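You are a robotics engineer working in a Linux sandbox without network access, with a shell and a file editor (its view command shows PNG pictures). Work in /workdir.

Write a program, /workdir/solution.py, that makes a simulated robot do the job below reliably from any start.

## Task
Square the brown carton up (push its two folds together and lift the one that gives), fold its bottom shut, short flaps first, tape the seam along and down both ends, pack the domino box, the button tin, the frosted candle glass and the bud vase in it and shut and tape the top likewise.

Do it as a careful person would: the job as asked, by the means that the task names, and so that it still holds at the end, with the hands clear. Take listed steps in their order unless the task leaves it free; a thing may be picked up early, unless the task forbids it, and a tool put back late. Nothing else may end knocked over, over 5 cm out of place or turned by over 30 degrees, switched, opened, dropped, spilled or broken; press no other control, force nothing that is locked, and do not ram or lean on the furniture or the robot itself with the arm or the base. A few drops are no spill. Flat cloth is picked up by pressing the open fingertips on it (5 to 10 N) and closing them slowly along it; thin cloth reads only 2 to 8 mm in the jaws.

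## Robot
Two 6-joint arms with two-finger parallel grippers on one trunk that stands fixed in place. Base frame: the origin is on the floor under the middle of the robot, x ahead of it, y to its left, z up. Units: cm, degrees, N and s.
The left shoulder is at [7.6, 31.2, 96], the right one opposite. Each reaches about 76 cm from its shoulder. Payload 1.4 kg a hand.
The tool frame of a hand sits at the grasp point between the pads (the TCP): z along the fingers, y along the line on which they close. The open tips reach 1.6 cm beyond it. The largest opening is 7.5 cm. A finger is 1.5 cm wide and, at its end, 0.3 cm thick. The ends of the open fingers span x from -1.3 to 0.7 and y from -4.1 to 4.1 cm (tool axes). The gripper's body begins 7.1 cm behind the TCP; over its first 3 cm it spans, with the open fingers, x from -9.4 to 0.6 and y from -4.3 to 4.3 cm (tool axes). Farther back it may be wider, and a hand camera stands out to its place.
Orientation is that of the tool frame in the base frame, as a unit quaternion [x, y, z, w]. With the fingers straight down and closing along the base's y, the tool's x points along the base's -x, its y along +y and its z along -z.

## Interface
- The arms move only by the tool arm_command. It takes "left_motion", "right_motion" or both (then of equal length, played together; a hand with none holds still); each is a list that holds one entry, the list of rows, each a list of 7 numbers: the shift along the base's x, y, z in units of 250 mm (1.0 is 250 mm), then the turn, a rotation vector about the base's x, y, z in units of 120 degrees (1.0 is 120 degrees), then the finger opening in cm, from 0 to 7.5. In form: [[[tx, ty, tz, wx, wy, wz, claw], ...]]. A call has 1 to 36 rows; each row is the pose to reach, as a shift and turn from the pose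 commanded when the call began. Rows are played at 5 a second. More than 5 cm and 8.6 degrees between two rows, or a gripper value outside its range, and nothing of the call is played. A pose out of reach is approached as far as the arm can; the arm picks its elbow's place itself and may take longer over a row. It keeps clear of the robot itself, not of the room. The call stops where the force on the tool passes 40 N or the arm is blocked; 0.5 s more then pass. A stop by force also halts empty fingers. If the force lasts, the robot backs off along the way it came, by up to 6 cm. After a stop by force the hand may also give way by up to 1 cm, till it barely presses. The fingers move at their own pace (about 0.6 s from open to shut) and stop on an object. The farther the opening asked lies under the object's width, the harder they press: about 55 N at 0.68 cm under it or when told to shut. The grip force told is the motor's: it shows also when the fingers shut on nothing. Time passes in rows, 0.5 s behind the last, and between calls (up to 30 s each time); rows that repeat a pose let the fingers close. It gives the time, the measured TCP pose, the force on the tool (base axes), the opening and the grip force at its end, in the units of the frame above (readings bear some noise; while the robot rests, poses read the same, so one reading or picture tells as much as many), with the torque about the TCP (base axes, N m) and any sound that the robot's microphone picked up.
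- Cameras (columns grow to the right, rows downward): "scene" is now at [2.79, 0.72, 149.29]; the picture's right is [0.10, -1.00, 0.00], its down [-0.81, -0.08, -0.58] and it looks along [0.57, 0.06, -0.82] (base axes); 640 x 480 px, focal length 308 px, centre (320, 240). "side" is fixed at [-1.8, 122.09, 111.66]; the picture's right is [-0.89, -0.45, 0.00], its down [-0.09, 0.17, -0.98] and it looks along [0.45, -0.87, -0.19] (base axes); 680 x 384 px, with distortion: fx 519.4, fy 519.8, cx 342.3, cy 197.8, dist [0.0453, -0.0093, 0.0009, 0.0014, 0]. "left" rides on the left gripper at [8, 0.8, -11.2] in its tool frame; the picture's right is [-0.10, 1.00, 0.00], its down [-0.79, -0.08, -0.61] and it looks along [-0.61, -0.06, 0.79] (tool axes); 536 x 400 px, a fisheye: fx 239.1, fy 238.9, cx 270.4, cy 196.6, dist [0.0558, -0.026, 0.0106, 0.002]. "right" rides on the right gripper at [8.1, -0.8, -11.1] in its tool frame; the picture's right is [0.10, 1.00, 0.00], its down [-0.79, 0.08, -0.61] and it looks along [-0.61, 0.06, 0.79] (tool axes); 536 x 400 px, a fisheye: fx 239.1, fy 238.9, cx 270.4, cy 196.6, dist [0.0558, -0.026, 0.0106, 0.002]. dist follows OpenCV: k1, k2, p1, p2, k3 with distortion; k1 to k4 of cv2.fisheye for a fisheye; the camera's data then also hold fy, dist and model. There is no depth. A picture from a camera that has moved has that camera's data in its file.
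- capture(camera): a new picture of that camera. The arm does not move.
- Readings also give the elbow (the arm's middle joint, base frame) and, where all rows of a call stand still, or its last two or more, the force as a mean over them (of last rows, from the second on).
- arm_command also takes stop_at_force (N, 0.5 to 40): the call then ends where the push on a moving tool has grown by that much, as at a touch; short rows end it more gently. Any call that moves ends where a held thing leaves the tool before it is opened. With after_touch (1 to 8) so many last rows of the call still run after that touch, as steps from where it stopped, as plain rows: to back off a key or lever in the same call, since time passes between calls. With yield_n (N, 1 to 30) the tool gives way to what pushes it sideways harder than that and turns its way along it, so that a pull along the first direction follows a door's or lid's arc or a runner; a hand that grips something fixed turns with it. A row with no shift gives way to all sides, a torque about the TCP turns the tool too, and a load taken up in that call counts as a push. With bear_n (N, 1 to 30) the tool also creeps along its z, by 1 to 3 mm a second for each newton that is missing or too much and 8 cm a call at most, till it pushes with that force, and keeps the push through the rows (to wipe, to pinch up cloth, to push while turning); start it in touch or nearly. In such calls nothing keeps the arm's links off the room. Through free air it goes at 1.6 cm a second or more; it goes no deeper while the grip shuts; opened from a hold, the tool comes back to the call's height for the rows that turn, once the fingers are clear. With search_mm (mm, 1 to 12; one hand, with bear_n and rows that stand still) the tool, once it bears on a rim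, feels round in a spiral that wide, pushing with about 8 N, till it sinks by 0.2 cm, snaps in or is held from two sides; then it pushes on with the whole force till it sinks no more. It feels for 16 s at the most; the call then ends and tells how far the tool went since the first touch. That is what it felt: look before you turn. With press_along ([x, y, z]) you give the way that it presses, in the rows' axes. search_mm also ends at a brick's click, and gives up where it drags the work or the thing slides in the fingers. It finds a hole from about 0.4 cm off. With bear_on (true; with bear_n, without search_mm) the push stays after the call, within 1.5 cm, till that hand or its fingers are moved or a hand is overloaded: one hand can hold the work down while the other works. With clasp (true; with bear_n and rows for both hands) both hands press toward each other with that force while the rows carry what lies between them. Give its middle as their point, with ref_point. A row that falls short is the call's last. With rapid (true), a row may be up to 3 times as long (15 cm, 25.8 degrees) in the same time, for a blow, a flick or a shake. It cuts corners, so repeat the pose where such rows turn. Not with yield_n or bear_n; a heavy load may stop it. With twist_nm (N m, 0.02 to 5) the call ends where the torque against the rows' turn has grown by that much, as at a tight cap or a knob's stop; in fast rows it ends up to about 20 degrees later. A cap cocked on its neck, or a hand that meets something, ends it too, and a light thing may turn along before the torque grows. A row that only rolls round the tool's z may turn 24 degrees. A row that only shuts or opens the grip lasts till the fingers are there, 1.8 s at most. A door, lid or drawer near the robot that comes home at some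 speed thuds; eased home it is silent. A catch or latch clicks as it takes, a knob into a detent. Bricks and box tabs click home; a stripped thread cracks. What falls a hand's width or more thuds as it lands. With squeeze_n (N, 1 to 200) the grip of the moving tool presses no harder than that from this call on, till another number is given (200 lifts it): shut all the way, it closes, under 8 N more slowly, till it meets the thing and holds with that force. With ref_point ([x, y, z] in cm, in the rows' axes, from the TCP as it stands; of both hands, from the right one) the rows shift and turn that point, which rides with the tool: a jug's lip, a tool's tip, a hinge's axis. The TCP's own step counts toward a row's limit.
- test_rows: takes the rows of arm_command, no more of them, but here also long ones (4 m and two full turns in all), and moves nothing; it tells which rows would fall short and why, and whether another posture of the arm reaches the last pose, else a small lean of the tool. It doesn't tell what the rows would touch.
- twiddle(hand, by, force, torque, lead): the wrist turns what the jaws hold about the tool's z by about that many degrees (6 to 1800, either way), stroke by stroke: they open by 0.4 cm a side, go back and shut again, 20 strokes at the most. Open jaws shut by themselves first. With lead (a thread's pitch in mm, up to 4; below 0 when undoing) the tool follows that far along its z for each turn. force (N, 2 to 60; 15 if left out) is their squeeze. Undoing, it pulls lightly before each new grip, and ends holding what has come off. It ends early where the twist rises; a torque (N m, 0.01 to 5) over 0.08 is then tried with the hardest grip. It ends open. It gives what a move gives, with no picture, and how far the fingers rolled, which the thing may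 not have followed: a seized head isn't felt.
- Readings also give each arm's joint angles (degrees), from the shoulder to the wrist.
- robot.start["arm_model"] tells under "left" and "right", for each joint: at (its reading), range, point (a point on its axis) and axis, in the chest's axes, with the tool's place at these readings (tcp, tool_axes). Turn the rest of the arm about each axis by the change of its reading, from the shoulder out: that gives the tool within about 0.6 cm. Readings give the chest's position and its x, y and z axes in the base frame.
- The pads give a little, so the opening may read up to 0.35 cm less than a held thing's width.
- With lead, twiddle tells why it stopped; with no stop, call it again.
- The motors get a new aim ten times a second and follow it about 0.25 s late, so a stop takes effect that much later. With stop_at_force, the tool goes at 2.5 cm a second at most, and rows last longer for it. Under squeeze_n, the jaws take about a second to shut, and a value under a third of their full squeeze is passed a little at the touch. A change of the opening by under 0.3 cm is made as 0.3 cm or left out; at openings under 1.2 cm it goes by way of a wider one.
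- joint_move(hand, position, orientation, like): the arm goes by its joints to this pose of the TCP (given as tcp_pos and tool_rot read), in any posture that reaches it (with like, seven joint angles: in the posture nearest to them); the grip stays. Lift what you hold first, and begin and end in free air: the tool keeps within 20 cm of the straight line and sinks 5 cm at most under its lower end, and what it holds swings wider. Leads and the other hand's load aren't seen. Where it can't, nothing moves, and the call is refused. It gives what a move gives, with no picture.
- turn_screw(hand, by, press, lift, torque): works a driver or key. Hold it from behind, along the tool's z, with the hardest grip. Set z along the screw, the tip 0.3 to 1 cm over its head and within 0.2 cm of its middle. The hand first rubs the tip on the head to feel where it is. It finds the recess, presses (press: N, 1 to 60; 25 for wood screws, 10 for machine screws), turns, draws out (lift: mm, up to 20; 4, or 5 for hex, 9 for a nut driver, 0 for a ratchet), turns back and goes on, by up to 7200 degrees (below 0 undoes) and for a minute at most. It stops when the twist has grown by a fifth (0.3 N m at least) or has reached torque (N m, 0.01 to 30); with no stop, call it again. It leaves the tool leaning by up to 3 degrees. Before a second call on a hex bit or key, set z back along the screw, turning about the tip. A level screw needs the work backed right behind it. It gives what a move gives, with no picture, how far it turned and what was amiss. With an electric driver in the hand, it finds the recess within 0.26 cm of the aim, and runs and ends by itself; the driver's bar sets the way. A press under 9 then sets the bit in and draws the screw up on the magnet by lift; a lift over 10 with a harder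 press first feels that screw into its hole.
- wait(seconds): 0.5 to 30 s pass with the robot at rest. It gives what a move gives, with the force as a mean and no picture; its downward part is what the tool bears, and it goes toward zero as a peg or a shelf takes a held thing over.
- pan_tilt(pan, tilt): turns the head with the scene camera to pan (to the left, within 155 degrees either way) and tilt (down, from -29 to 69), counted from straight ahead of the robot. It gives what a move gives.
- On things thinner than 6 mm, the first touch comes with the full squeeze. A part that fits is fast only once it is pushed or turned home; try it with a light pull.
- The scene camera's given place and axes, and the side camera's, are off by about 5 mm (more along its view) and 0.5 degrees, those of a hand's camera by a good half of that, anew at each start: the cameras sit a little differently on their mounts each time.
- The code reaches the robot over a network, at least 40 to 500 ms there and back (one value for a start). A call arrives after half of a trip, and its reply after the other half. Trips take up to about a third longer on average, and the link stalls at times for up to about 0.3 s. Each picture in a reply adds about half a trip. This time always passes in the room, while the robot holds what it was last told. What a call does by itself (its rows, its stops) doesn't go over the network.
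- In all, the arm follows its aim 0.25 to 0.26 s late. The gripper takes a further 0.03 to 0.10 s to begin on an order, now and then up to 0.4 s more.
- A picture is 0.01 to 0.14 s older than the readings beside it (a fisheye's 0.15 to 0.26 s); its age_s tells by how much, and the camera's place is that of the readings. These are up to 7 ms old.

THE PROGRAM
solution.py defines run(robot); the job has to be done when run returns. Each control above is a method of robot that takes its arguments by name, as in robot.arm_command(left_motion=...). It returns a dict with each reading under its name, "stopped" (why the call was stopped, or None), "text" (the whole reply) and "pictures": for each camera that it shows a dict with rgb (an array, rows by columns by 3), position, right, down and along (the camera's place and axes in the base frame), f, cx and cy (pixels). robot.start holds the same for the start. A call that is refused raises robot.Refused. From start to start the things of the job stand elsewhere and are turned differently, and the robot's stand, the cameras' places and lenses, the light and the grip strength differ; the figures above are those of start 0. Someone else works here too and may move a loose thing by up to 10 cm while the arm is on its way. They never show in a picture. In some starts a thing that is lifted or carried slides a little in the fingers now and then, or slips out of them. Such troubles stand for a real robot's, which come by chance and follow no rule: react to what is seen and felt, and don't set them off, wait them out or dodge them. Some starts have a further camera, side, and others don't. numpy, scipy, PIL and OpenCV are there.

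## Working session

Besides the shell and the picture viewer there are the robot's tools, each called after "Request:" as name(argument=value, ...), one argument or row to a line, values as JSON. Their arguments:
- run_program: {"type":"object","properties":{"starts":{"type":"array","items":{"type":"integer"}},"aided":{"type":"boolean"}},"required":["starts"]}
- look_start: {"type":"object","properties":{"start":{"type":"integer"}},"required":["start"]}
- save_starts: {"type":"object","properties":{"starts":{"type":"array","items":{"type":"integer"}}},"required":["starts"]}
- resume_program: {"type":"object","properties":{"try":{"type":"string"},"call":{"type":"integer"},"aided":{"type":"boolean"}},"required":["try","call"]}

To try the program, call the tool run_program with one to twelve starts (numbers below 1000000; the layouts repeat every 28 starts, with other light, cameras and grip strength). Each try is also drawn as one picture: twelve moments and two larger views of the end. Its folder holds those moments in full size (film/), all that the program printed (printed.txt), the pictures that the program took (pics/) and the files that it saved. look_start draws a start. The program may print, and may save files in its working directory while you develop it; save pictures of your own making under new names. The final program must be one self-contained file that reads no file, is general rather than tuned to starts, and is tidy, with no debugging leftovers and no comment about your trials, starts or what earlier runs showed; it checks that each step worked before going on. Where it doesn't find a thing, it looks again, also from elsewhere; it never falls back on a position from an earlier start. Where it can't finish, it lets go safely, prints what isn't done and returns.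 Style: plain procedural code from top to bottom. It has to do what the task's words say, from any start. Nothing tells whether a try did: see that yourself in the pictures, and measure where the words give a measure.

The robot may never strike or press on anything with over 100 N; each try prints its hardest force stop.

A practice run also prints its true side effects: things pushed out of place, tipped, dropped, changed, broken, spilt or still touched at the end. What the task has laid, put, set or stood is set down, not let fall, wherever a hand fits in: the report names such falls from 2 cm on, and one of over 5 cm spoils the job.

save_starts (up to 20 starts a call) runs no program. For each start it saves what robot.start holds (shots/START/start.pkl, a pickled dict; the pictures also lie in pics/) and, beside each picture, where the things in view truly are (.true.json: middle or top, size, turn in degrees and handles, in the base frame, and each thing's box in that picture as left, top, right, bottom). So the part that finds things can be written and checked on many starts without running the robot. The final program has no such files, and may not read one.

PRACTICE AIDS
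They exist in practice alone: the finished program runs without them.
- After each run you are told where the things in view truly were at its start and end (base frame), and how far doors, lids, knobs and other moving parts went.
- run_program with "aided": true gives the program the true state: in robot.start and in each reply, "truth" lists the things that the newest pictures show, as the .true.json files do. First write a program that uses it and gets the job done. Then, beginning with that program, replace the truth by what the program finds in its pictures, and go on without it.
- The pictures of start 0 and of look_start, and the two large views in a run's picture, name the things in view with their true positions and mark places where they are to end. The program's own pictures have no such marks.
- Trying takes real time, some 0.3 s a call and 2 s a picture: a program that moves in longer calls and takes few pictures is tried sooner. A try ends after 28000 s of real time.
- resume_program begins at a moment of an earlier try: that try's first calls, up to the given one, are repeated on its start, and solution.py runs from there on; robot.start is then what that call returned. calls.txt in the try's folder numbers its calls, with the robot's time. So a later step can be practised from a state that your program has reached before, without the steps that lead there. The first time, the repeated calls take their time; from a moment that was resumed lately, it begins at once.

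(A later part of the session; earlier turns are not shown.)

Request:
run_program(
  starts=[76,79,80,82,83,104,107,94,92,102,95,103],
  aided=true,
)

```text
start 76: the program ran to its end; ended at 1259 s after 674 calls; force stops 0; side effects: none; picture: runs/131_start76/film.png
truly, at the start (base frame, cm): brown carton middle [48.6, -13.8, 74.2], turned -81.0 degrees; domino box middle [56.6, 27.9, 75.7], turned -8.0 degrees; brown carton inside top [44.2, -14.5, 81.8], turned -81.0 degrees; button tin middle [58.5, 14.8, 75.7], turned -2.0 degrees; frosted candle glass middle [64.7, 5.1, 77.2], turned -133.0 degrees; bud vase middle [69.9, -25.3, 77.6], turned -152.0 degrees; brown carton left bottom flap middle [39.6, -11.7, 74.8], turned to 0.0 degrees (shut 90.0, open 0.0); short shaker middle [42.5, 30.0, 76.7], turned -101.0 degrees; brown carton front bottom flap middle [39.8, -15.2, 74.2], turned to 0.0 degrees (shut 90.0, open 0.0); brown carton back bottom flap middle [42.2, -30.0, 75.1], turned to 0.0 degrees (shut 90.0, open 0.0); brown carton left wall middle [48.0, -10.3, 74.8], turned to 2.0 degrees (shut 90.0, open 0.0); brown carton back wall middle [51.0, -28.6, 75.1], turned to 178.0 degrees (shut 90.0, open 0.0); brown carton left top flap middle [56.4, -9.0, 74.8], turned to 0.0 degrees (shut 90.0, open 0.0); tall shaker middle [46.5, 16.0, 78.7], turned -81.0 degrees; brown carton front top flap middle [57.3, -12.4, 74.2], turned to 0.0 degrees (shut 90.0, open 0.0); brown carton back top flap middle [59.7, -27.2, 75.1], turned to 0.0 degrees (shut 90.0, open 0.0)
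truly, at the end (base frame, cm): brown carton middle [45.0, -10.7, 79.2], turned 167.0 degrees; domino box middle [49.4, 0.3, 76.3], turned -13.0 degrees; brown carton inside top [46.7, -3.2, 74.8], turned 167.0 degrees; button tin middle [46.7, -6.2, 76.3], turned -9.0 degrees; frosted candle glass middle [38.8, -4.2, 77.9], turned 40.0 degrees; bud vase middle [39.1, 3.4, 78.3], turned 4.0 degrees; short shaker middle [42.5, 30.0, 76.7], turned -101.0 degrees; tall shaker middle [46.0, 17.3, 78.7], turned -86.0 degrees; red tape gun middle [53.4, -50.4, 76.9], turned 6.0 degrees; brown carton front top flap middle [45.9, -7.0, 84.3], turned to 90.3 degrees (shut 90.0, open 0.0)
truly, parts that move: brown carton left bottom flap turns from 90 (shut) to 0 (open) degrees: 0 at the start, 0 to 170.4 on the way, 89.7 at the end; brown carton front bottom flap turns from 90 (shut) to 0 (open) degrees: 0 at the start, -8.5 to 90.3 on the way, 90 at the end; brown carton back bottom flap turns from 90 (shut) to 0 (open) degrees: 0 at the start, -4.4 to 90.4 on the way, 90 at the end; brown carton left wall turns from 90 (shut) to 0 (open) degrees: 2 at the start, 2 to 129.6 on the way, 88.4 at the end; brown carton back wall turns from 90 (shut) to 0 (open) degrees: 178 at the start, 50.4 to 178 on the way, 91.6 at the end; brown carton left top flap turns from 90 (shut) to 0 (open) degrees: 0 at the start, -5.6 to 138.6 on the way, 90 at the end; brown carton front top flap turns from 90 (shut) to 0 (open) degrees: 0 at the start, -16.1 to 90.3 on the way, 90.3 at the end; brown carton back top flap turns from 90 (shut) to 0 (open) degrees: 0 at the start, -1.1 to 90.3 on the way, 90.3 at the end
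pack t=759: the domino box is not where it was

start 79: the program ran to its end; ended at 1101 s after 646 calls; force stops 0; side effects: none; picture: runs/131_start79/film.png
truly, at the start (base frame, cm): brown carton middle [38.4, -2.7, 74.2], turned -112.0 degrees; domino box middle [54.3, 48.5, 75.7], turned -58.0 degrees; brown carton inside top [34.3, -1.0, 81.8], turned -112.0 degrees; button tin middle [59.3, 9.0, 75.7], turned -89.0 degrees; frosted candle glass middle [61.7, -22.0, 77.2], turned 114.0 degrees; bud vase middle [52.8, -26.7, 77.6], turned 152.0 degrees; short shaker middle [27.5, 40.0, 76.7], turned -101.0 degrees; red tape gun middle [39.9, -40.8, 76.9], turned 6.0 degrees; tall shaker middle [31.5, 26.0, 78.7], turned -81.0 degrees; brown carton right top flap middle [39.4, -23.0, 74.4], turned to -0.0 degrees (shut 90.0, open 0.0); brown carton right wall middle [31.5, -19.9, 74.4], turned to 2.0 degrees (shut 90.0, open 0.0); brown carton back top flap middle [41.0, -19.9, 75.1], turned to 0.0 degrees (shut 90.0, open 0.0); brown carton right bottom flap middle [23.6, -16.7, 74.4], turned to -0.0 degrees (shut 90.0, open 0.0); brown carton back wall middle [32.8, -16.6, 75.1], turned to 178.0 degrees (shut 90.0, open 0.0); brown carton back bottom flap middle [24.6, -13.3, 75.1], turned to 0.0 degrees (shut 90.0, open 0.0)
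truly, at the end (base frame, cm): brown carton middle [40.0, -5.6, 79.2], turned 168.0 degrees; domino box middle [44.1, 5.3, 76.3], turned -12.0 degrees; brown carton inside top [41.6, 1.9, 74.8], turned 168.0 degrees; button tin middle [42.1, -1.5, 76.3], turned -8.0 degrees; frosted candle glass middle [33.9, 0.8, 77.9], turned -145.0 degrees; bud vase middle [34.3, 8.6, 78.3], turned -156.0 degrees; short shaker middle [27.5, 40.0, 76.7], turned -101.0 degrees; tall shaker middle [31.5, 26.0, 78.7], turned -81.0 degrees; red tape gun middle [39.8, -40.7, 76.9], turned 5.0 degrees; brown carton back top flap middle [42.0, 5.7, 84.3], turned to 90.3 degrees (shut 90.0, open 0.0); brown carton back wall middle [42.8, 9.5, 79.2], turned to 91.3 degrees (shut 90.0, open 0.0); brown carton right top flap middle [34.2, 3.5, 83.9], turned to 90.0 degrees (shut 90.0, open 0.0)
truly, parts that move: brown carton right top flap turns from 90 (shut) to 0 (open) degrees: -0 at the start, -1.5 to 111.3 on the way, 90 at the end; brown carton right wall turns from 90 (shut) to 0 (open) degrees: 2 at the start, 2 to 88.7 on the way, 88.7 at the end; brown carton back top flap turns from 90 (shut) to 0 (open) degrees: 0 at the start, -1.5 to 90.3 on the way, 90.3 at the end; brown carton right bottom flap turns from 90 (shut) to 0 (open) degrees: -0 at the start, -0 to 160.3 on the way, 89.7 at the end; brown carton back wall turns from 90 (shut) to 0 (open) degrees: 178 at the start, 54.6 to 178 on the way, 91.3 at the end; brown carton back bottom flap turns from 90 (shut) to 0 (open) degrees: 0 at the start, -5.9 to 90.4 on the way, 90 at the end; brown carton left bottom flap turns from 90 (shut) to 0 (open) degrees: 0 at the start, 0 to 170.3 on the way, 89.7 at the end; brown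 carton left wall turns from 90 (shut) to 0 (open) degrees: 2 at the start, 2 to 125.4 on the way, 88.7 at the end

start 80: the program ran to its end; ended at 1107 s after 638 calls; force stops 0; side effects: none; picture: runs/131_start80/film.png
truly, at the start (base frame, cm): brown carton middle [40.6, -2.0, 74.2], turned -92.0 degrees; domino box middle [59.4, 44.1, 75.7], turned 19.0 degrees; brown carton inside top [36.1, -1.8, 81.8], turned -92.0 degrees; button tin middle [53.4, 25.0, 75.7], turned -127.0 degrees; frosted candle glass middle [56.3, -10.8, 77.2], turned 169.0 degrees; bud vase middle [64.1, -27.6, 77.6], turned 114.0 degrees; short shaker middle [27.5, 40.0, 76.7], turned -101.0 degrees; brown carton back bottom flap middle [31.2, -16.6, 75.1], turned to 0.0 degrees (shut 90.0, open 0.0); brown carton front bottom flap middle [31.7, -1.6, 74.2], turned to 0.0 degrees (shut 90.0, open 0.0); tall shaker middle [31.5, 26.0, 78.7], turned -81.0 degrees; brown carton left bottom flap middle [32.2, 1.9, 74.8], turned to 0.0 degrees (shut 90.0, open 0.0); brown carton back wall middle [40.1, -16.9, 75.1], turned to 178.0 degrees (shut 90.0, open 0.0); brown carton left wall middle [40.7, 1.6, 74.8], turned to 2.0 degrees (shut 90.0, open 0.0); brown carton back top flap middle [49.0, -17.2, 75.1], turned to 0.0 degrees (shut 90.0, open 0.0); brown carton front top flap middle [49.5, -2.3, 74.2], turned to 0.0 degrees (shut 90.0, open 0.0); brown carton left top flap middle [49.2, 1.3, 74.8], turned to 0.0 degrees (shut 90.0, open 0.0)
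truly, at the end (base frame, cm): brown carton middle [41.6, -4.6, 79.2], turned 168.0 degrees; domino box middle [46.5, 6.1, 76.4], turned -10.0 degrees; brown carton inside top [43.2, 2.9, 74.8], turned 168.0 degrees; button tin middle [43.6, -0.6, 76.3], turned 170.0 degrees; frosted candle glass middle [35.2, 1.6, 77.9], turned -126.0 degrees; short shaker middle [27.5, 40.0, 76.7], turned -101.0 degrees; red tape gun middle [39.8, -40.6, 76.9], turned 6.0 degrees; tall shaker middle [31.5, 26.0, 78.7], turned -81.0 degrees; brown carton back top flap middle [43.7, 6.7, 84.3], turned to 90.3 degrees (shut 90.0, open 0.0); brown carton back wall middle [44.5, 10.4, 79.2], turned to 91.3 degrees (shut 90.0, open 0.0); brown carton right top flap middle [35.9, 4.5, 83.9], turned to 90.0 degrees (shut 90.0, open 0.0)
truly, parts that move: brown carton back bottom flap turns from 90 (shut) to 0 (open) degrees: 0 at the start, -5.2 to 90.4 on the way, 90 at the end; brown carton front bottom flap turns from 90 (shut) to 0 (open) degrees: 0 at the start, -5.9 to 90.3 on the way, 90 at the end; brown carton left bottom flap turns from 90 (shut) to 0 (open) degrees: 0 at the start, 0 to 170.9 on the way, 89.7 at the end; brown carton back wall turns from 90 (shut) to 0 (open) degrees: 178 at the start, 52.2 to 178 on the way, 91.3 at the end; brown carton left wall turns from 90 (shut) to 0 (open) degrees: 2 at the start, 2 to 127.8 on the way, 88.7 at the end; brown carton back top flap turns from 90 (shut) to 0 (open) degrees: 0 at the start, -1.2 to 90.3 on the way, 90.3 at the end; brown carton front top flap turns from 90 (shut) to 0 (open) degrees: 0 at the start, -18.8 to 90.3 on the way, 90.3 at the end; brown carton left top flap turns from 90 (shut) to 0 (open)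 degrees: 0 at the start, -5.7 to 138.5 on the way, 90 at the end

start 82: the program ran to its end; ended at 1206 s after 630 calls; force stops 0; side effects: none; picture: runs/131_start82/film.png
truly, at the start (base frame, cm): brown carton middle [39.7, 3.4, 74.2], turned -73.0 degrees; domino box middle [60.6, 24.4, 75.7], turned 113.0 degrees; brown carton inside top [35.5, 2.1, 81.8], turned -73.0 degrees; button tin middle [66.3, 4.5, 75.7], turned 160.0 degrees; frosted candle glass middle [43.1, -25.7, 77.2], turned 138.0 degrees; bud vase middle [65.0, -12.4, 77.6], turned -91.0 degrees; brown carton left bottom flap middle [30.6, 4.3, 74.8], turned to 0.0 degrees (shut 90.0, open 0.0); brown carton left wall middle [38.7, 6.8, 74.8], turned to 2.0 degrees (shut 90.0, open 0.0); tall shaker middle [41.5, 26.0, 78.7], turned -81.0 degrees; brown carton front bottom flap middle [31.2, 0.8, 74.2], turned to 0.0 degrees (shut 90.0, open 0.0); brown carton left top flap middle [46.8, 9.3, 74.8], turned to 0.0 degrees (shut 90.0, open 0.0); brown carton back bottom flap middle [35.7, -13.5, 75.1], turned to 0.0 degrees (shut 90.0, open 0.0); brown carton front top flap middle [48.2, 6.1, 74.2], turned to 0.0 degrees (shut 90.0, open 0.0); brown carton back wall middle [44.2, -10.9, 75.1], turned to 178.0 degrees (shut 90.0, open 0.0); short shaker middle [37.5, 40.0, 76.7], turned -101.0 degrees; brown carton back top flap middle [52.7, -8.2, 75.1], turned to 0.0 degrees (shut 90.0, open 0.0)
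truly, at the end (base frame, cm): brown carton middle [42.6, -4.9, 79.2], turned 170.0 degrees; domino box middle [46.8, 6.1, 76.3], turned 169.0 degrees; brown carton inside top [43.9, 2.6, 74.8], turned 170.0 degrees; button tin middle [45.4, -1.0, 76.3], turned 171.0 degrees; frosted candle glass middle [36.2, 0.9, 77.9], turned 1.0 degrees; bud vase middle [36.0, 8.4, 78.3], turned 23.0 degrees; short shaker middle [37.5, 40.0, 76.7], turned -101.0 degrees; tall shaker middle [41.5, 26.0, 78.7], turned -81.0 degrees; red tape gun middle [49.6, -40.7, 76.9], turned 7.0 degrees; brown carton back top flap middle [44.2, 6.5, 84.3], turned to 90.3 degrees (shut 90.0, open 0.0); brown carton back wall middle [44.8, 10.3, 79.2], turned to 91.4 degrees (shut 90.0, open 0.0); brown carton right top flap middle [36.5, 4.0, 83.9], turned to 90.0 degrees (shut 90.0, open 0.0)
truly, parts that move: brown carton left bottom flap turns from 90 (shut) to 0 (open) degrees: 0 at the start, 0 to 168 on the way, 89.7 at the end; brown carton left wall turns from 90 (shut) to 0 (open) degrees: 2 at the start, 2 to 127 on the way, 88.6 at the end; brown carton front bottom flap turns from 90 (shut) to 0 (open) degrees: 0 at the start, -5.4 to 90.4 on the way, 90 at the end; brown carton left top flap turns from 90 (shut) to 0 (open) degrees: 0 at the start, -5.5 to 137.1 on the way, 90 at the end; brown carton back bottom flap turns from 90 (shut) to 0 (open) degrees: 0 at the start, -7.7 to 90.3 on the way, 90 at the end; brown carton front top flap turns from 90 (shut) to 0 (open) degrees: 0 at the start, -17.8 to 90.3 on the way, 90.2 at the end; brown carton back wall turns from 90 (shut) to 0 (open) degrees: 178 at the start, 53 to 178 on the way, 91.4 at the end; brown carton back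 top flap turns from 90 (shut) to 0 (open) degrees: 0 at the start, -0.7 to 90.3 on the way, 90.3 at the end

start 83: the program ran to its end; ended at 1155 s after 673 calls; force stops 0; side effects: none; picture: runs/131_start83/film.png
truly, at the start (base frame, cm): brown carton middle [44.4, 3.3, 74.2], turned -58.0 degrees; domino box middle [73.3, 36.3, 75.7], turned 21.0 degrees; brown carton inside top [40.6, 1.0, 81.8], turned -58.0 degrees; button tin middle [66.5, 18.6, 75.7], turned 119.0 degrees; frosted candle glass middle [69.2, -3.7, 77.2], turned 108.0 degrees; bud vase middle [57.2, -27.2, 77.6], turned -42.0 degrees; short shaker middle [37.5, 40.0, 76.7], turned -101.0 degrees; tall shaker middle [41.5, 26.0, 78.7], turned -81.0 degrees; red tape gun middle [49.9, -40.8, 76.9], turned 6.0 degrees; brown carton right bottom flap middle [46.9, -16.9, 74.4], turned to -0.0 degrees (shut 90.0, open 0.0); brown carton back bottom flap middle [44.7, -14.1, 75.1], turned to 0.0 degrees (shut 90.0, open 0.0)
truly, at the end (base frame, cm): brown carton middle [42.2, -5.1, 79.2], turned 170.0 degrees; domino box middle [46.2, 6.5, 76.3], turned -9.0 degrees; brown carton inside top [43.6, 2.5, 74.8], turned 170.0 degrees; button tin middle [44.7, -0.8, 76.3], turned 171.0 degrees; frosted candle glass middle [35.5, 0.9, 77.9], turned -145.0 degrees; bud vase middle [35.8, 8.7, 78.3], turned 61.0 degrees; short shaker middle [37.5, 40.0, 76.7], turned -101.0 degrees; tall shaker middle [41.5, 26.0, 78.7], turned -81.0 degrees; red tape gun middle [49.7, -41.3, 76.9], turned 7.0 degrees; brown carton back top flap middle [44.0, 6.4, 84.3], turned to 90.3 degrees (shut 90.0, open 0.0); brown carton back wall middle [44.7, 10.1, 79.2], turned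 to 91.2 degrees (shut 90.0, open 0.0); brown carton right top flap middle [36.2, 3.9, 83.9], turned to 90.0 degrees (shut 90.0, open 0.0)
truly, parts that move: brown carton right bottom flap turns from 90 (shut) to 0 (open) degrees: -0 at the start, -0 to 161.3 on the way, 89.7 at the end; brown carton back bottom flap turns from 90 (shut) to 0 (open) degrees: 0 at the start, -7.1 to 90.3 on the way, 90 at the end; brown carton left top flap turns from 90 (shut) to 0 (open) degrees: 0 at the start, -5.6 to 138.6 on the way, 90 at the end; brown carton left wall turns from 90 (shut) to 0 (open) degrees: 2 at the start, 2 to 127.4 on the way, 88.8 at the end; brown carton front top flap turns from 90 (shut) to 0 (open) degrees: 0 at the start, -9.9 to 90.3 on the way, 90.3 at the end; brown carton left bottom flap turns from 90 (shut) to 0 (open) degrees: 0 at the start, 0 to 170.5 on the way, 89.7 at the end; brown carton front bottom flap turns from 90 (shut) to 0 (open) degrees: 0 at the start, -5.7 to 90.3 on the way, 90 at the end; brown carton back top flap turns from 90 (shut) to 0 (open) degrees: 0 at the start, -0.8 to 90.3 on the way, 90.3 at the end

start 104: the program ran to its end; ended at 1389 s after 704 calls; force stops 0; side effects: none; picture: runs/131_start104/film.png
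truly, at the start (base frame, cm): brown carton middle [48.6, -13.8, 74.2], turned -81.0 degrees; domino box middle [56.6, 27.9, 75.7], turned -8.0 degrees; brown carton inside top [44.2, -14.5, 81.8], turned -81.0 degrees; button tin middle [58.5, 14.8, 75.7], turned -2.0 degrees; frosted candle glass middle [64.7, 5.1, 77.2], turned -133.0 degrees; bud vase middle [69.9, -25.3, 77.6], turned -152.0 degrees; brown carton left bottom flap middle [39.6, -11.7, 74.8], turned to 0.0 degrees (shut 90.0, open 0.0); brown carton front bottom flap middle [39.8, -15.2, 74.2], turned to 0.0 degrees (shut 90.0, open 0.0); brown carton left wall middle [48.0, -10.3, 74.8], turned to 2.0 degrees (shut 90.0, open 0.0); brown carton back bottom flap middle [42.2, -30.0, 75.1], turned to 0.0 degrees (shut 90.0, open 0.0); short shaker middle [42.5, 30.0, 76.7], turned -101.0 degrees; brown carton back wall middle [51.0, -28.6, 75.1], turned to 178.0 degrees (shut 90.0, open 0.0); brown carton left top flap middle [56.4, -9.0, 74.8], turned to 0.0 degrees (shut 90.0, open 0.0); brown carton front top flap middle [57.3, -12.4, 74.2], turned to 0.0 degrees (shut 90.0, open 0.0); brown carton back top flap middle [59.7, -27.2, 75.1], turned to 0.0 degrees (shut 90.0, open 0.0); tall shaker middle [46.5, 16.0, 78.7], turned -81.0 degrees
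truly, at the end (base frame, cm): brown carton middle [46.3, -11.6, 79.2], turned 169.0 degrees; domino box middle [50.5, -0.5, 76.3], turned -11.0 degrees; brown carton inside top [47.8, -4.1, 74.8], turned 169.0 degrees; button tin middle [49.1, -6.8, 76.3], turned -11.0 degrees; frosted candle glass middle [40.3, -5.2, 77.9], turned 62.0 degrees; bud vase middle [40.1, 2.6, 78.3], turned 0.0 degrees; short shaker middle [42.5, 30.0, 76.7], turned -101.0 degrees; red tape gun middle [53.8, -50.3, 76.9], turned 8.0 degrees; tall shaker middle [46.2, 16.9, 78.7], turned -83.0 degrees; brown carton front top flap middle [47.1, -7.9, 84.3], turned to 90.3 degrees (shut 90.0, open 0.0)
truly, parts that move: brown carton left bottom flap turns from 90 (shut) to 0 (open) degrees: 0 at the start, 0 to 168.6 on the way, 89.7 at the end; brown carton front bottom flap turns from 90 (shut) to 0 (open) degrees: 0 at the start, -7.5 to 90.4 on the way, 90 at the end; brown carton left wall turns from 90 (shut) to 0 (open) degrees: 2 at the start, 2 to 127.7 on the way, 88.5 at the end; brown carton back bottom flap turns from 90 (shut) to 0 (open) degrees: 0 at the start, -6.1 to 90.4 on the way, 90 at the end; brown carton back wall turns from 90 (shut) to 0 (open) degrees: 178 at the start, 52.3 to 178 on the way, 91.5 at the end; brown carton left top flap turns from 90 (shut) to 0 (open) degrees: 0 at the start, -5.6 to 137.3 on the way, 90 at the end; brown carton front top flap turns from 90 (shut) to 0 (open) degrees: 0 at the start, -8.3 to 90.3 on the way, 90.3 at the end; brown carton back top flap turns from 90 (shut) to 0 (open) degrees: 0 at the start, -1.9 to 90.3 on the way, 90.3 at the end
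pack t=836: the button tin is not where it was
pack t=963: the frosted candle glass does not go down to the bottom of the carton

start 107: the program ran to its end; ended at 1134 s after 654 calls; force stops 0; side effects: none; picture: runs/131_start107/film.png
truly, at the start (base frame, cm): brown carton middle [38.4, -2.7, 74.2], turned -112.0 degrees; domino box middle [54.3, 48.5, 75.7], turned -58.0 degrees; brown carton inside top [34.3, -1.0, 81.8], turned -112.0 degrees; button tin middle [59.3, 9.0, 75.7], turned -89.0 degrees; frosted candle glass middle [61.7, -22.0, 77.2], turned 114.0 degrees; bud vase middle [52.8, -26.7, 77.6], turned 152.0 degrees; brown carton back wall middle [32.8, -16.6, 75.1], turned to 178.0 degrees (shut 90.0, open 0.0); brown carton back bottom flap middle [24.6, -13.3, 75.1], turned to 0.0 degrees (shut 90.0, open 0.0); brown carton right bottom flap middle [23.6, -16.7, 74.4], turned to -0.0 degrees (shut 90.0, open 0.0); short shaker middle [27.5, 40.0, 76.7], turned -101.0 degrees; brown carton front bottom flap middle [30.2, 0.6, 74.2], turned to 0.0 degrees (shut 90.0, open 0.0); brown carton back top flap middle [41.0, -19.9, 75.1], turned to 0.0 degrees (shut 90.0, open 0.0); brown carton left wall middle [39.7, 0.6, 74.8], turned to 2.0 degrees (shut 90.0, open 0.0); brown carton left bottom flap middle [31.8, 3.7, 74.8], turned to 0.0 degrees (shut 90.0, open 0.0); brown carton front top flap middle [46.6, -6.0, 74.2], turned to 0.0 degrees (shut 90.0, open 0.0); brown carton left top flap middle [47.6, -2.6, 74.8], turned to 0.0 degrees (shut 90.0, open 0.0)
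truly, at the end (base frame, cm): brown carton middle [41.4, -4.8, 79.2], turned 167.0 degrees; domino box middle [46.4, 6.0, 76.3], turned -16.0 degrees; brown carton inside top [43.2, 2.6, 74.8], turned 167.0 degrees; button tin middle [43.8, -0.8, 76.3], turned -14.0 degrees; frosted candle glass middle [35.3, 1.4, 77.9], turned -178.0 degrees; bud vase middle [35.7, 8.9, 78.3], turned -145.0 degrees; short shaker middle [27.5, 40.0, 76.7], turned -101.0 degrees; tall shaker middle [31.5, 26.0, 78.7], turned -81.0 degrees; red tape gun middle [39.8, -40.8, 76.9], turned 6.0 degrees; brown carton back top flap middle [43.8, 6.5, 84.3], turned to 90.3 degrees (shut 90.0, open 0.0); brown carton right top flap middle [35.9, 4.5, 83.9], turned to 90.0 degrees (shut 90.0, open 0.0); brown carton back wall middle [44.7, 10.2, 79.2], turned to 91.3 degrees (shut 90.0, open 0.0)
truly, parts that move: brown carton back wall turns from 90 (shut) to 0 (open) degrees: 178 at the start, 54.1 to 178 on the way, 91.3 at the end; brown carton back bottom flap turns from 90 (shut) to 0 (open) degrees: 0 at the start, -6.9 to 90.4 on the way, 90 at the end; brown carton right bottom flap turns from 90 (shut) to 0 (open) degrees: -0 at the start, -0 to 162.8 on the way, 89.7 at the end; brown carton front bottom flap turns from 90 (shut) to 0 (open) degrees: 0 at the start, -6.7 to 90.3 on the way, 90 at the end; brown carton back top flap turns from 90 (shut) to 0 (open) degrees: 0 at the start, -1 to 90.3 on the way, 90.3 at the end; brown carton left wall turns from 90 (shut) to 0 (open) degrees: 2 at the start, 2 to 125.9 on the way, 88.7 at the end; brown carton left bottom flap turns from 90 (shut) to 0 (open) degrees: 0 at the start, 0 to 170.8 on the way, 89.7 at the end; brown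 carton front top flap turns from 90 (shut) to 0 (open) degrees: 0 at the start, -20.6 to 90.3 on the way, 90.3 at the end

start 94: the program ran to its end; ended at 1318 s after 684 calls; force stops 0; side effects: none; picture: runs/131_start94/film.png
truly, at the start (base frame, cm): brown carton middle [50.0, -5.0, 74.2], turned -105.0 degrees; domino box middle [69.4, 21.9, 75.7], turned 158.0 degrees; brown carton inside top [45.7, -3.9, 81.8], turned -105.0 degrees; button tin middle [70.5, 1.9, 75.7], turned -127.0 degrees; frosted candle glass middle [61.6, -31.9, 77.2], turned -142.0 degrees; bud vase middle [71.4, -8.1, 77.6], turned 104.0 degrees; brown carton back bottom flap middle [37.6, -17.3, 75.1], turned to 0.0 degrees (shut 90.0, open 0.0); brown carton right bottom flap middle [37.1, -20.7, 74.4], turned to -0.0 degrees (shut 90.0, open 0.0); brown carton back wall middle [46.2, -19.5, 75.1], turned to 178.0 degrees (shut 90.0, open 0.0); brown carton front bottom flap middle [41.5, -2.8, 74.2], turned to 0.0 degrees (shut 90.0, open 0.0); brown carton back top flap middle [54.8, -21.8, 75.1], turned to 0.0 degrees (shut 90.0, open 0.0); brown carton left bottom flap middle [42.7, 0.5, 74.8], turned to 0.0 degrees (shut 90.0, open 0.0); brown carton left wall middle [50.9, -1.6, 74.8], turned to 2.0 degrees (shut 90.0, open 0.0); tall shaker middle [46.5, 21.0, 78.7], turned -81.0 degrees; brown carton front top flap middle [58.6, -7.3, 74.2], turned to 0.0 degrees (shut 90.0, open 0.0); brown carton left top flap middle [59.2, -3.8, 74.8], turned to 0.0 degrees (shut 90.0, open 0.0)
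truly, at the end (base frame, cm): brown carton middle [43.6, -6.4, 79.2], turned 168.0 degrees; domino box middle [48.2, 4.0, 76.3], turned 163.0 degrees; brown carton inside top [45.2, 1.1, 74.8], turned 168.0 degrees; button tin middle [45.2, -1.8, 76.3], turned -5.0 degrees; frosted candle glass middle [37.0, -0.1, 77.9], turned -11.0 degrees; bud vase middle [37.9, 7.8, 78.3], turned -132.0 degrees; short shaker middle [42.5, 35.0, 76.7], turned -101.0 degrees; tall shaker middle [46.5, 21.0, 78.7], turned -81.0 degrees; red tape gun middle [54.4, -45.6, 76.9], turned 8.0 degrees
truly, parts that move: brown carton back bottom flap turns from 90 (shut) to 0 (open) degrees: 0 at the start, -8.3 to 90.3 on the way, 90 at the end; brown carton right bottom flap turns from 90 (shut) to 0 (open) degrees: -0 at the start, -0 to 163.3 on the way, 89.7 at the end; brown carton back wall turns from 90 (shut) to 0 (open) degrees: 178 at the start, 52.9 to 178 on the way, 91.3 at the end; brown carton front bottom flap turns from 90 (shut) to 0 (open) degrees: 0 at the start, -6.4 to 90.5 on the way, 90 at the end; brown carton back top flap turns from 90 (shut) to 0 (open) degrees: 0 at the start, -1.5 to 90.3 on the way, 90.3 at the end; brown carton left bottom flap turns from 90 (shut) to 0 (open) degrees: 0 at the start, 0 to 170.5 on the way, 89.7 at the end; brown carton left wall turns from 90 (shut) to 0 (open) degrees: 2 at the start, 2 to 127.1 on the way, 88.7 at the end; brown carton front top flap turns from 90 (shut) to 0 (open) degrees: 0 at the start, -13.4 to 90.3 on the way, 90.3 at the end

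start 92: the program ran to its end; ended at 1172 s after 664 calls; force stops 0; side effects: none; picture: runs/131_start92/film.png
truly, at the start (base frame, cm): brown carton middle [45.1, -1.6, 74.2], turned -64.0 degrees; domino box middle [53.4, 36.6, 75.7], turned 164.0 degrees; brown carton inside top [41.1, -3.6, 81.8], turned -64.0 degrees; button tin middle [70.7, 3.8, 75.7], turned 74.0 degrees; frosted candle glass middle [65.8, -30.7, 77.2], turned 18.0 degrees; bud vase middle [69.1, -7.2, 77.6], turned 29.0 degrees; tall shaker middle [46.5, 21.0, 78.7], turned -81.0 degrees; brown carton left bottom flap middle [35.9, -2.2, 74.8], turned to 0.0 degrees (shut 90.0, open 0.0); brown carton left wall middle [43.6, 1.6, 74.8], turned to 2.0 degrees (shut 90.0, open 0.0); brown carton front bottom flap middle [37.1, -5.5, 74.2], turned to 0.0 degrees (shut 90.0, open 0.0); brown carton left top flap middle [51.2, 5.3, 74.8], turned to 0.0 degrees (shut 90.0, open 0.0); short shaker middle [42.5, 35.0, 76.7], turned -101.0 degrees; brown carton front top flap middle [53.1, 2.3, 74.2], turned to 0.0 degrees (shut 90.0, open 0.0); red tape gun middle [54.9, -45.8, 76.9], turned 6.0 degrees; brown carton right bottom flap middle [45.5, -22.0, 74.4], turned to -0.0 degrees (shut 90.0, open 0.0); brown carton back bottom flap middle [43.7, -19.0, 75.1], turned to 0.0 degrees (shut 90.0, open 0.0)
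truly, at the end (base frame, cm): brown carton middle [43.5, -6.6, 79.2], turned 167.0 degrees; domino box middle [48.3, 4.4, 76.3], turned 163.0 degrees; brown carton inside top [45.2, 0.9, 74.8], turned 167.0 degrees; button tin middle [45.9, -2.6, 76.3], turned 168.0 degrees; frosted candle glass middle [37.0, -0.3, 77.9], turned -174.0 degrees; bud vase middle [37.8, 7.5, 78.3], turned 117.0 degrees; short shaker middle [42.5, 35.0, 76.7], turned -101.0 degrees; tall shaker middle [46.5, 21.0, 78.7], turned -81.0 degrees; red tape gun middle [54.6, -45.7, 76.9], turned 7.0 degrees
truly, parts that move: brown carton left bottom flap turns from 90 (shut) to 0 (open) degrees: 0 at the start, 0 to 170.6 on the way, 89.7 at the end; brown carton left wall turns from 90 (shut) to 0 (open) degrees: 2 at the start, 2 to 126.5 on the way, 88.7 at the end; brown carton front bottom flap turns from 90 (shut) to 0 (open) degrees: 0 at the start, -6.6 to 90.4 on the way, 90 at the end; brown carton left top flap turns from 90 (shut) to 0 (open) degrees: 0 at the start, -5.6 to 138.6 on the way, 90 at the end; brown carton front top flap turns from 90 (shut) to 0 (open) degrees: 0 at the start, -6.7 to 90.3 on the way, 90.3 at the end; brown carton right bottom flap turns from 90 (shut) to 0 (open) degrees: -0 at the start, -0 to 164.2 on the way, 89.8 at the end; brown carton back bottom flap turns from 90 (shut) to 0 (open) degrees: 0 at the start, -6.4 to 90.4 on the way, 90 at the end; brown carton back top flap turns from 90 (shut) to 0 (open) degrees: 0 at the start, -1.1 to 90.3 on the way, 90.3 at the end

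start 102: the program ran to its end; ended at 1118 s after 656 calls; force stops 0; side effects: none; picture: runs/131_start102/film.png
truly, at the start (base frame, cm): brown carton middle [44.5, 5.5, 74.2], turned -90.0 degrees; domino box middle [64.1, 21.8, 75.7], turned 92.0 degrees; brown carton inside top [40.0, 5.5, 81.8], turned -90.0 degrees; button tin middle [56.9, 26.6, 75.7], turned 89.0 degrees; frosted candle glass middle [38.8, -24.4, 77.2], turned -18.0 degrees; bud vase middle [61.8, -2.9, 77.6], turned -26.0 degrees; tall shaker middle [41.5, 26.0, 78.7], turned -81.0 degrees; brown carton back bottom flap middle [35.6, -9.5, 75.1], turned to 0.0 degrees (shut 90.0, open 0.0); brown carton right bottom flap middle [36.0, -13.0, 74.4], turned to -0.0 degrees (shut 90.0, open 0.0); brown carton left bottom flap middle [36.0, 9.0, 74.8], turned to 0.0 degrees (shut 90.0, open 0.0); brown carton front bottom flap middle [35.6, 5.5, 74.2], turned to 0.0 degrees (shut 90.0, open 0.0); short shaker middle [37.5, 40.0, 76.7], turned -101.0 degrees; brown carton back wall middle [44.5, -9.5, 75.1], turned to 178.0 degrees (shut 90.0, open 0.0); brown carton left wall middle [44.5, 9.0, 74.8], turned to 2.0 degrees (shut 90.0, open 0.0); brown carton left top flap middle [53.0, 9.0, 74.8], turned to 0.0 degrees (shut 90.0, open 0.0); brown carton back top flap middle [53.4, -9.5, 75.1], turned to 0.0 degrees (shut 90.0, open 0.0)
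truly, at the end (base frame, cm): brown carton middle [41.2, -5.5, 79.2], turned 168.0 degrees; domino box middle [45.9, 5.3, 76.3], turned 165.0 degrees; brown carton inside top [42.7, 2.0, 74.8], turned 168.0 degrees; button tin middle [43.5, -1.5, 76.3], turned 169.0 degrees; frosted candle glass middle [34.5, 0.4, 77.9], turned 89.0 degrees; bud vase middle [35.1, 8.3, 78.3], turned 90.0 degrees; short shaker middle [37.5, 40.0, 76.7], turned -101.0 degrees; tall shaker middle [41.5, 26.0, 78.7], turned -81.0 degrees; red tape gun middle [49.0, -40.6, 76.9], turned 8.0 degrees; brown carton back top flap middle [43.2, 5.9, 84.3], turned to 90.3 degrees (shut 90.0, open 0.0); brown carton back wall middle [44.0, 9.6, 79.2], turned to 91.2 degrees (shut 90.0, open 0.0); brown carton right top flap middle [35.4, 3.6, 83.9], turned to 90.0 degrees (shut 90.0, open 0.0)
truly, parts that move: brown carton back bottom flap turns from 90 (shut) to 0 (open) degrees: 0 at the start, -8.2 to 90.3 on the way, 90 at the end; brown carton right bottom flap turns from 90 (shut) to 0 (open) degrees: -0 at the start, -0 to 160.8 on the way, 89.7 at the end; brown carton left bottom flap turns from 90 (shut) to 0 (open) degrees: 0 at the start, 0 to 167 on the way, 89.7 at the end; brown carton front bottom flap turns from 90 (shut) to 0 (open) degrees: 0 at the start, -6.4 to 90.4 on the way, 90 at the end; brown carton back wall turns from 90 (shut) to 0 (open) degrees: 178 at the start, 51.2 to 178 on the way, 91.2 at the end; brown carton left wall turns from 90 (shut) to 0 (open) degrees: 2 at the start, 2 to 128.8 on the way, 88.8 at the end; brown carton left top flap turns from 90 (shut) to 0 (open) degrees: 0 at the start, -5.6 to 137.7 on the way, 90 at the end; brown carton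 back top flap turns from 90 (shut) to 0 (open) degrees: 0 at the start, -0.7 to 90.3 on the way, 90.3 at the end

start 95: the program ran to its end; ended at 1272 s after 680 calls; force stops 0; side effects: none; picture: runs/131_start95/film.png
truly, at the start (base frame, cm): brown carton middle [44.5, 5.5, 74.2], turned -90.0 degrees; domino box middle [62.5, 42.6, 75.7], turned -31.0 degrees; brown carton inside top [40.0, 5.5, 81.8], turned -90.0 degrees; button tin middle [64.8, 2.6, 75.7], turned 48.0 degrees; frosted candle glass middle [64.9, -15.9, 77.2], turned -169.0 degrees; bud vase middle [55.8, -23.1, 77.6], turned -168.0 degrees; brown carton left bottom flap middle [36.0, 9.0, 74.8], turned to 0.0 degrees (shut 90.0, open 0.0); tall shaker middle [41.5, 26.0, 78.7], turned -81.0 degrees; brown carton front bottom flap middle [35.6, 5.5, 74.2], turned to 0.0 degrees (shut 90.0, open 0.0); brown carton left wall middle [44.5, 9.0, 74.8], turned to 2.0 degrees (shut 90.0, open 0.0); brown carton left top flap middle [53.0, 9.0, 74.8], turned to 0.0 degrees (shut 90.0, open 0.0); red tape gun middle [49.9, -40.8, 76.9], turned 6.0 degrees; short shaker middle [37.5, 40.0, 76.7], turned -101.0 degrees; brown carton back bottom flap middle [35.6, -9.5, 75.1], turned to 0.0 degrees (shut 90.0, open 0.0); brown carton back wall middle [44.5, -9.5, 75.1], turned to 178.0 degrees (shut 90.0, open 0.0); brown carton right bottom flap middle [36.0, -13.0, 74.4], turned to -0.0 degrees (shut 90.0, open 0.0)
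truly, at the end (base frame, cm): brown carton middle [40.4, -5.7, 79.2], turned 166.0 degrees; domino box middle [44.7, 5.3, 76.3], turned -12.0 degrees; brown carton inside top [42.2, 1.7, 74.8], turned 166.0 degrees; button tin middle [42.2, -1.6, 76.3], turned -14.0 degrees; frosted candle glass middle [33.7, 0.7, 77.9], turned -17.0 degrees; bud vase middle [34.8, 8.7, 78.3], turned -66.0 degrees; short shaker middle [37.5, 40.0, 76.7], turned -101.0 degrees; tall shaker middle [41.5, 26.0, 78.7], turned -81.0 degrees; red tape gun middle [48.9, -40.0, 76.9], turned 4.0 degrees; brown carton back top flap middle [42.8, 5.5, 84.3], turned to 90.3 degrees (shut 90.0, open 0.0); brown carton right top flap middle [34.9, 3.6, 83.9], turned to 90.0 degrees (shut 90.0, open 0.0); brown carton back wall middle [43.7, 9.3, 79.2], turned to 91.4 degrees (shut 90.0, open 0.0)
truly, parts that move: brown carton left bottom flap turns from 90 (shut) to 0 (open) degrees: 0 at the start, 0 to 171.2 on the way, 89.7 at the end; brown carton front bottom flap turns from 90 (shut) to 0 (open) degrees: 0 at the start, -6.4 to 90.5 on the way, 90 at the end; brown carton left wall turns from 90 (shut) to 0 (open) degrees: 2 at the start, 2 to 127.4 on the way, 88.6 at the end; brown carton left top flap turns from 90 (shut) to 0 (open) degrees: 0 at the start, -5.7 to 138.3 on the way, 90 at the end; brown carton back bottom flap turns from 90 (shut) to 0 (open) degrees: 0 at the start, -7.4 to 90.3 on the way, 90 at the end; brown carton back wall turns from 90 (shut) to 0 (open) degrees: 178 at the start, 52.6 to 178 on the way, 91.4 at the end; brown carton right bottom flap turns from 90 (shut) to 0 (open) degrees: -0 at the start, -0 to 161.4 on the way, 89.7 at the end; brown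 carton front top flap turns from 90 (shut) to 0 (open) degrees: 0 at the start, -6.4 to 90.3 on the way, 90.3 at the end
pack t=819: the button tin is not where it was

start 103: the program ran to its end; ended at 1411 s after 641 calls; force stops 0; side effects: none; picture: runs/131_start103/film.png
truly, at the start (base frame, cm): domino box middle [53.4, 31.6, 75.7], turned -55.0 degrees; brown carton inside top [45.0, -4.5, 81.8], turned -90.0 degrees; button tin middle [66.3, 23.3, 75.7], turned 60.0 degrees; frosted candle glass middle [68.0, -36.0, 77.2], turned 98.0 degrees; bud vase middle [66.4, -12.7, 77.6], turned -132.0 degrees; tall shaker middle [46.5, 16.0, 78.7], turned -81.0 degrees; brown carton back bottom flap middle [40.6, -19.5, 75.1], turned to 0.0 degrees (shut 90.0, open 0.0); brown carton left bottom flap middle [41.0, -1.0, 74.8], turned to 0.0 degrees (shut 90.0, open 0.0); short shaker middle [42.5, 30.0, 76.7], turned -101.0 degrees; brown carton front bottom flap middle [40.6, -4.5, 74.2], turned to 0.0 degrees (shut 90.0, open 0.0); brown carton back wall middle [49.5, -19.5, 75.1], turned to 178.0 degrees (shut 90.0, open 0.0); brown carton left wall middle [49.5, -1.0, 74.8], turned to 2.0 degrees (shut 90.0, open 0.0); brown carton back top flap middle [58.4, -19.5, 75.1], turned to 0.0 degrees (shut 90.0, open 0.0); brown carton left top flap middle [58.0, -1.0, 74.8], turned to 0.0 degrees (shut 90.0, open 0.0); brown carton front top flap middle [58.4, -4.5, 74.2], turned to 0.0 degrees (shut 90.0, open 0.0)
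truly, at the end (base frame, cm): brown carton middle [46.7, -11.1, 79.2], turned 169.0 degrees; domino box middle [50.5, 0.3, 76.3], turned -5.0 degrees; brown carton inside top [48.1, -3.5, 74.8], turned 169.0 degrees; button tin middle [49.3, -6.5, 76.3], turned -8.0 degrees; frosted candle glass middle [41.1, -4.9, 77.9], turned -34.0 degrees; bud vase middle [40.2, 2.4, 78.3], turned -21.0 degrees; short shaker middle [42.5, 30.0, 76.7], turned -101.0 degrees; red tape gun middle [54.1, -50.8, 76.9], turned 6.0 degrees; tall shaker middle [46.5, 16.0, 78.7], turned -81.0 degrees; brown carton front top flap middle [47.4, -7.3, 84.3], turned to 90.3 degrees (shut 90.0, open 0.0)
truly, parts that move: brown carton back bottom flap turns from 90 (shut) to 0 (open) degrees: 0 at the start, -8.6 to 90.4 on the way, 90 at the end; brown carton left bottom flap turns from 90 (shut) to 0 (open) degrees: 0 at the start, 0 to 169.6 on the way, 89.7 at the end; brown carton front bottom flap turns from 90 (shut) to 0 (open) degrees: 0 at the start, -6.4 to 90.3 on the way, 90 at the end; brown carton back wall turns from 90 (shut) to 0 (open) degrees: 178 at the start, 51.7 to 178 on the way, 91.8 at the end; brown carton left wall turns from 90 (shut) to 0 (open) degrees: 2 at the start, 2 to 128.3 on the way, 88.2 at the end; brown carton back top flap turns from 90 (shut) to 0 (open) degrees: 0 at the start, -0.6 to 90.3 on the way, 90.3 at the end; brown carton left top flap turns from 90 (shut) to 0 (open) degrees: 0 at the start, -5.6 to 137.2 on the way, 90 at the end; brown carton front top flap turns from 90 (shut) to 0 (open) degrees: 0 at the start, -9.1 to 90.3 on the way, 90.3 at the end
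pack t=920: the frosted candle glass is not where it was
```

```bash
cd /workdir && cp -r src src_131; for d in runs/131_*; do echo "== $d"; grep -E '^(tape |Not done|The carton)|^#.*blocked' $d/log.txt | cut -c1-170; done; ls runs/131_start80; grep 'vase c' runs/131_start80/log.txt | tail -5
```

```text
== runs/131_start102
tape 9998888888888888888888898888898889999999999999889
tape 9998888898888888988899999999999999999999999999999
The carton is packed and taped shut.
== runs/131_start103
tape 9999889998899999998998998899999999989999999887778
tape 9999999999889999999999999888998999999999999889999
The carton is packed and taped shut.
== runs/131_start104
#68 t=132 | R [ 41.9 -59.1  81. ] e[ 1.6 -0.8  1.1] r[-2. -4. -0.] F[-2.  1. -3.] g2.17 stopped in row 4 (right hand): the arm was blocked; the commanded pose is now the 
tape 9999889998888989988889999999999999999999999888878
#464 t=899 | R [ 62.8 -25.6 100.3] e[-0.6  0.2 -0.7] r[ 0.  1. -0.] F[-0. -0.  1.] g2.88 stopped in row 7 (right hand): the arm was blocked; the commanded pose is now the
tape 9999999999999999999999999999999999999999999999989
The carton is packed and taped shut.
== runs/131_start107
tape 9988888888888888888888888888888877888888888788767
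tape 9888988889999888888888888888888888888888888999999
The carton is packed and taped shut.
== runs/131_start76
tape 9988888888888888998998899999999999999999999999889
tape 9999999999999999988888999999999999999999999999889
The carton is packed and taped shut.
== runs/131_start79
tape 8998888888888888888888888888888888888888888888779
tape 9988888888888888888888888888888888899999999999999
The carton is packed and taped shut.
== runs/131_start80
tape 9988888888888888888888888888888888888888888888879
tape 9988888888888888888888888888888888888999999999999
The carton is packed and taped shut.
== runs/131_start82
tape 9989888888888888888888888888898889889999999999889
tape 9999998988888888898888988899999999999999999999999
The carton is packed and taped shut.
== runs/131_start83
tape 9999888898888888888888888888888888989998999999889
tape 9988888899888899988888899999999999999999999999999
The carton is packed and taped shut.
== runs/131_start92
tape 9988889999999999999988999899999999999999999999989
tape 9999888888888889999988989889988999999999999999999
The carton is packed and taped shut.
== runs/131_start94
tape 9999989999989999998899999899999999999999999999998
tape 9999899998899999999889989999999999999999999999999
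The carton is packed and taped shut.
== runs/131_start95
tape 9998888888898888888888888888998899999999999999999
tape 8998888888998999999999999999999999999999999999999
The carton is packed and taped shut.
calls.txt
film
film.png
log.txt
pics
printed.txt
rec.pkl
solution.py
    bud vase c=[64.2, -27.6, 77.6] y=114.0 t=0
    bud vase c=[44.7, 1.4, 97.3] y=141.0 t=11
    bud vase c=[47.4, 4.2, 83.1] y=141.0 t=12
    bud vase c=[47.5, 4.3, 78.6] y=141.0 t=12
    bud vase c=[48.8, 4.3, 78.4] y=141.0 t=0
```

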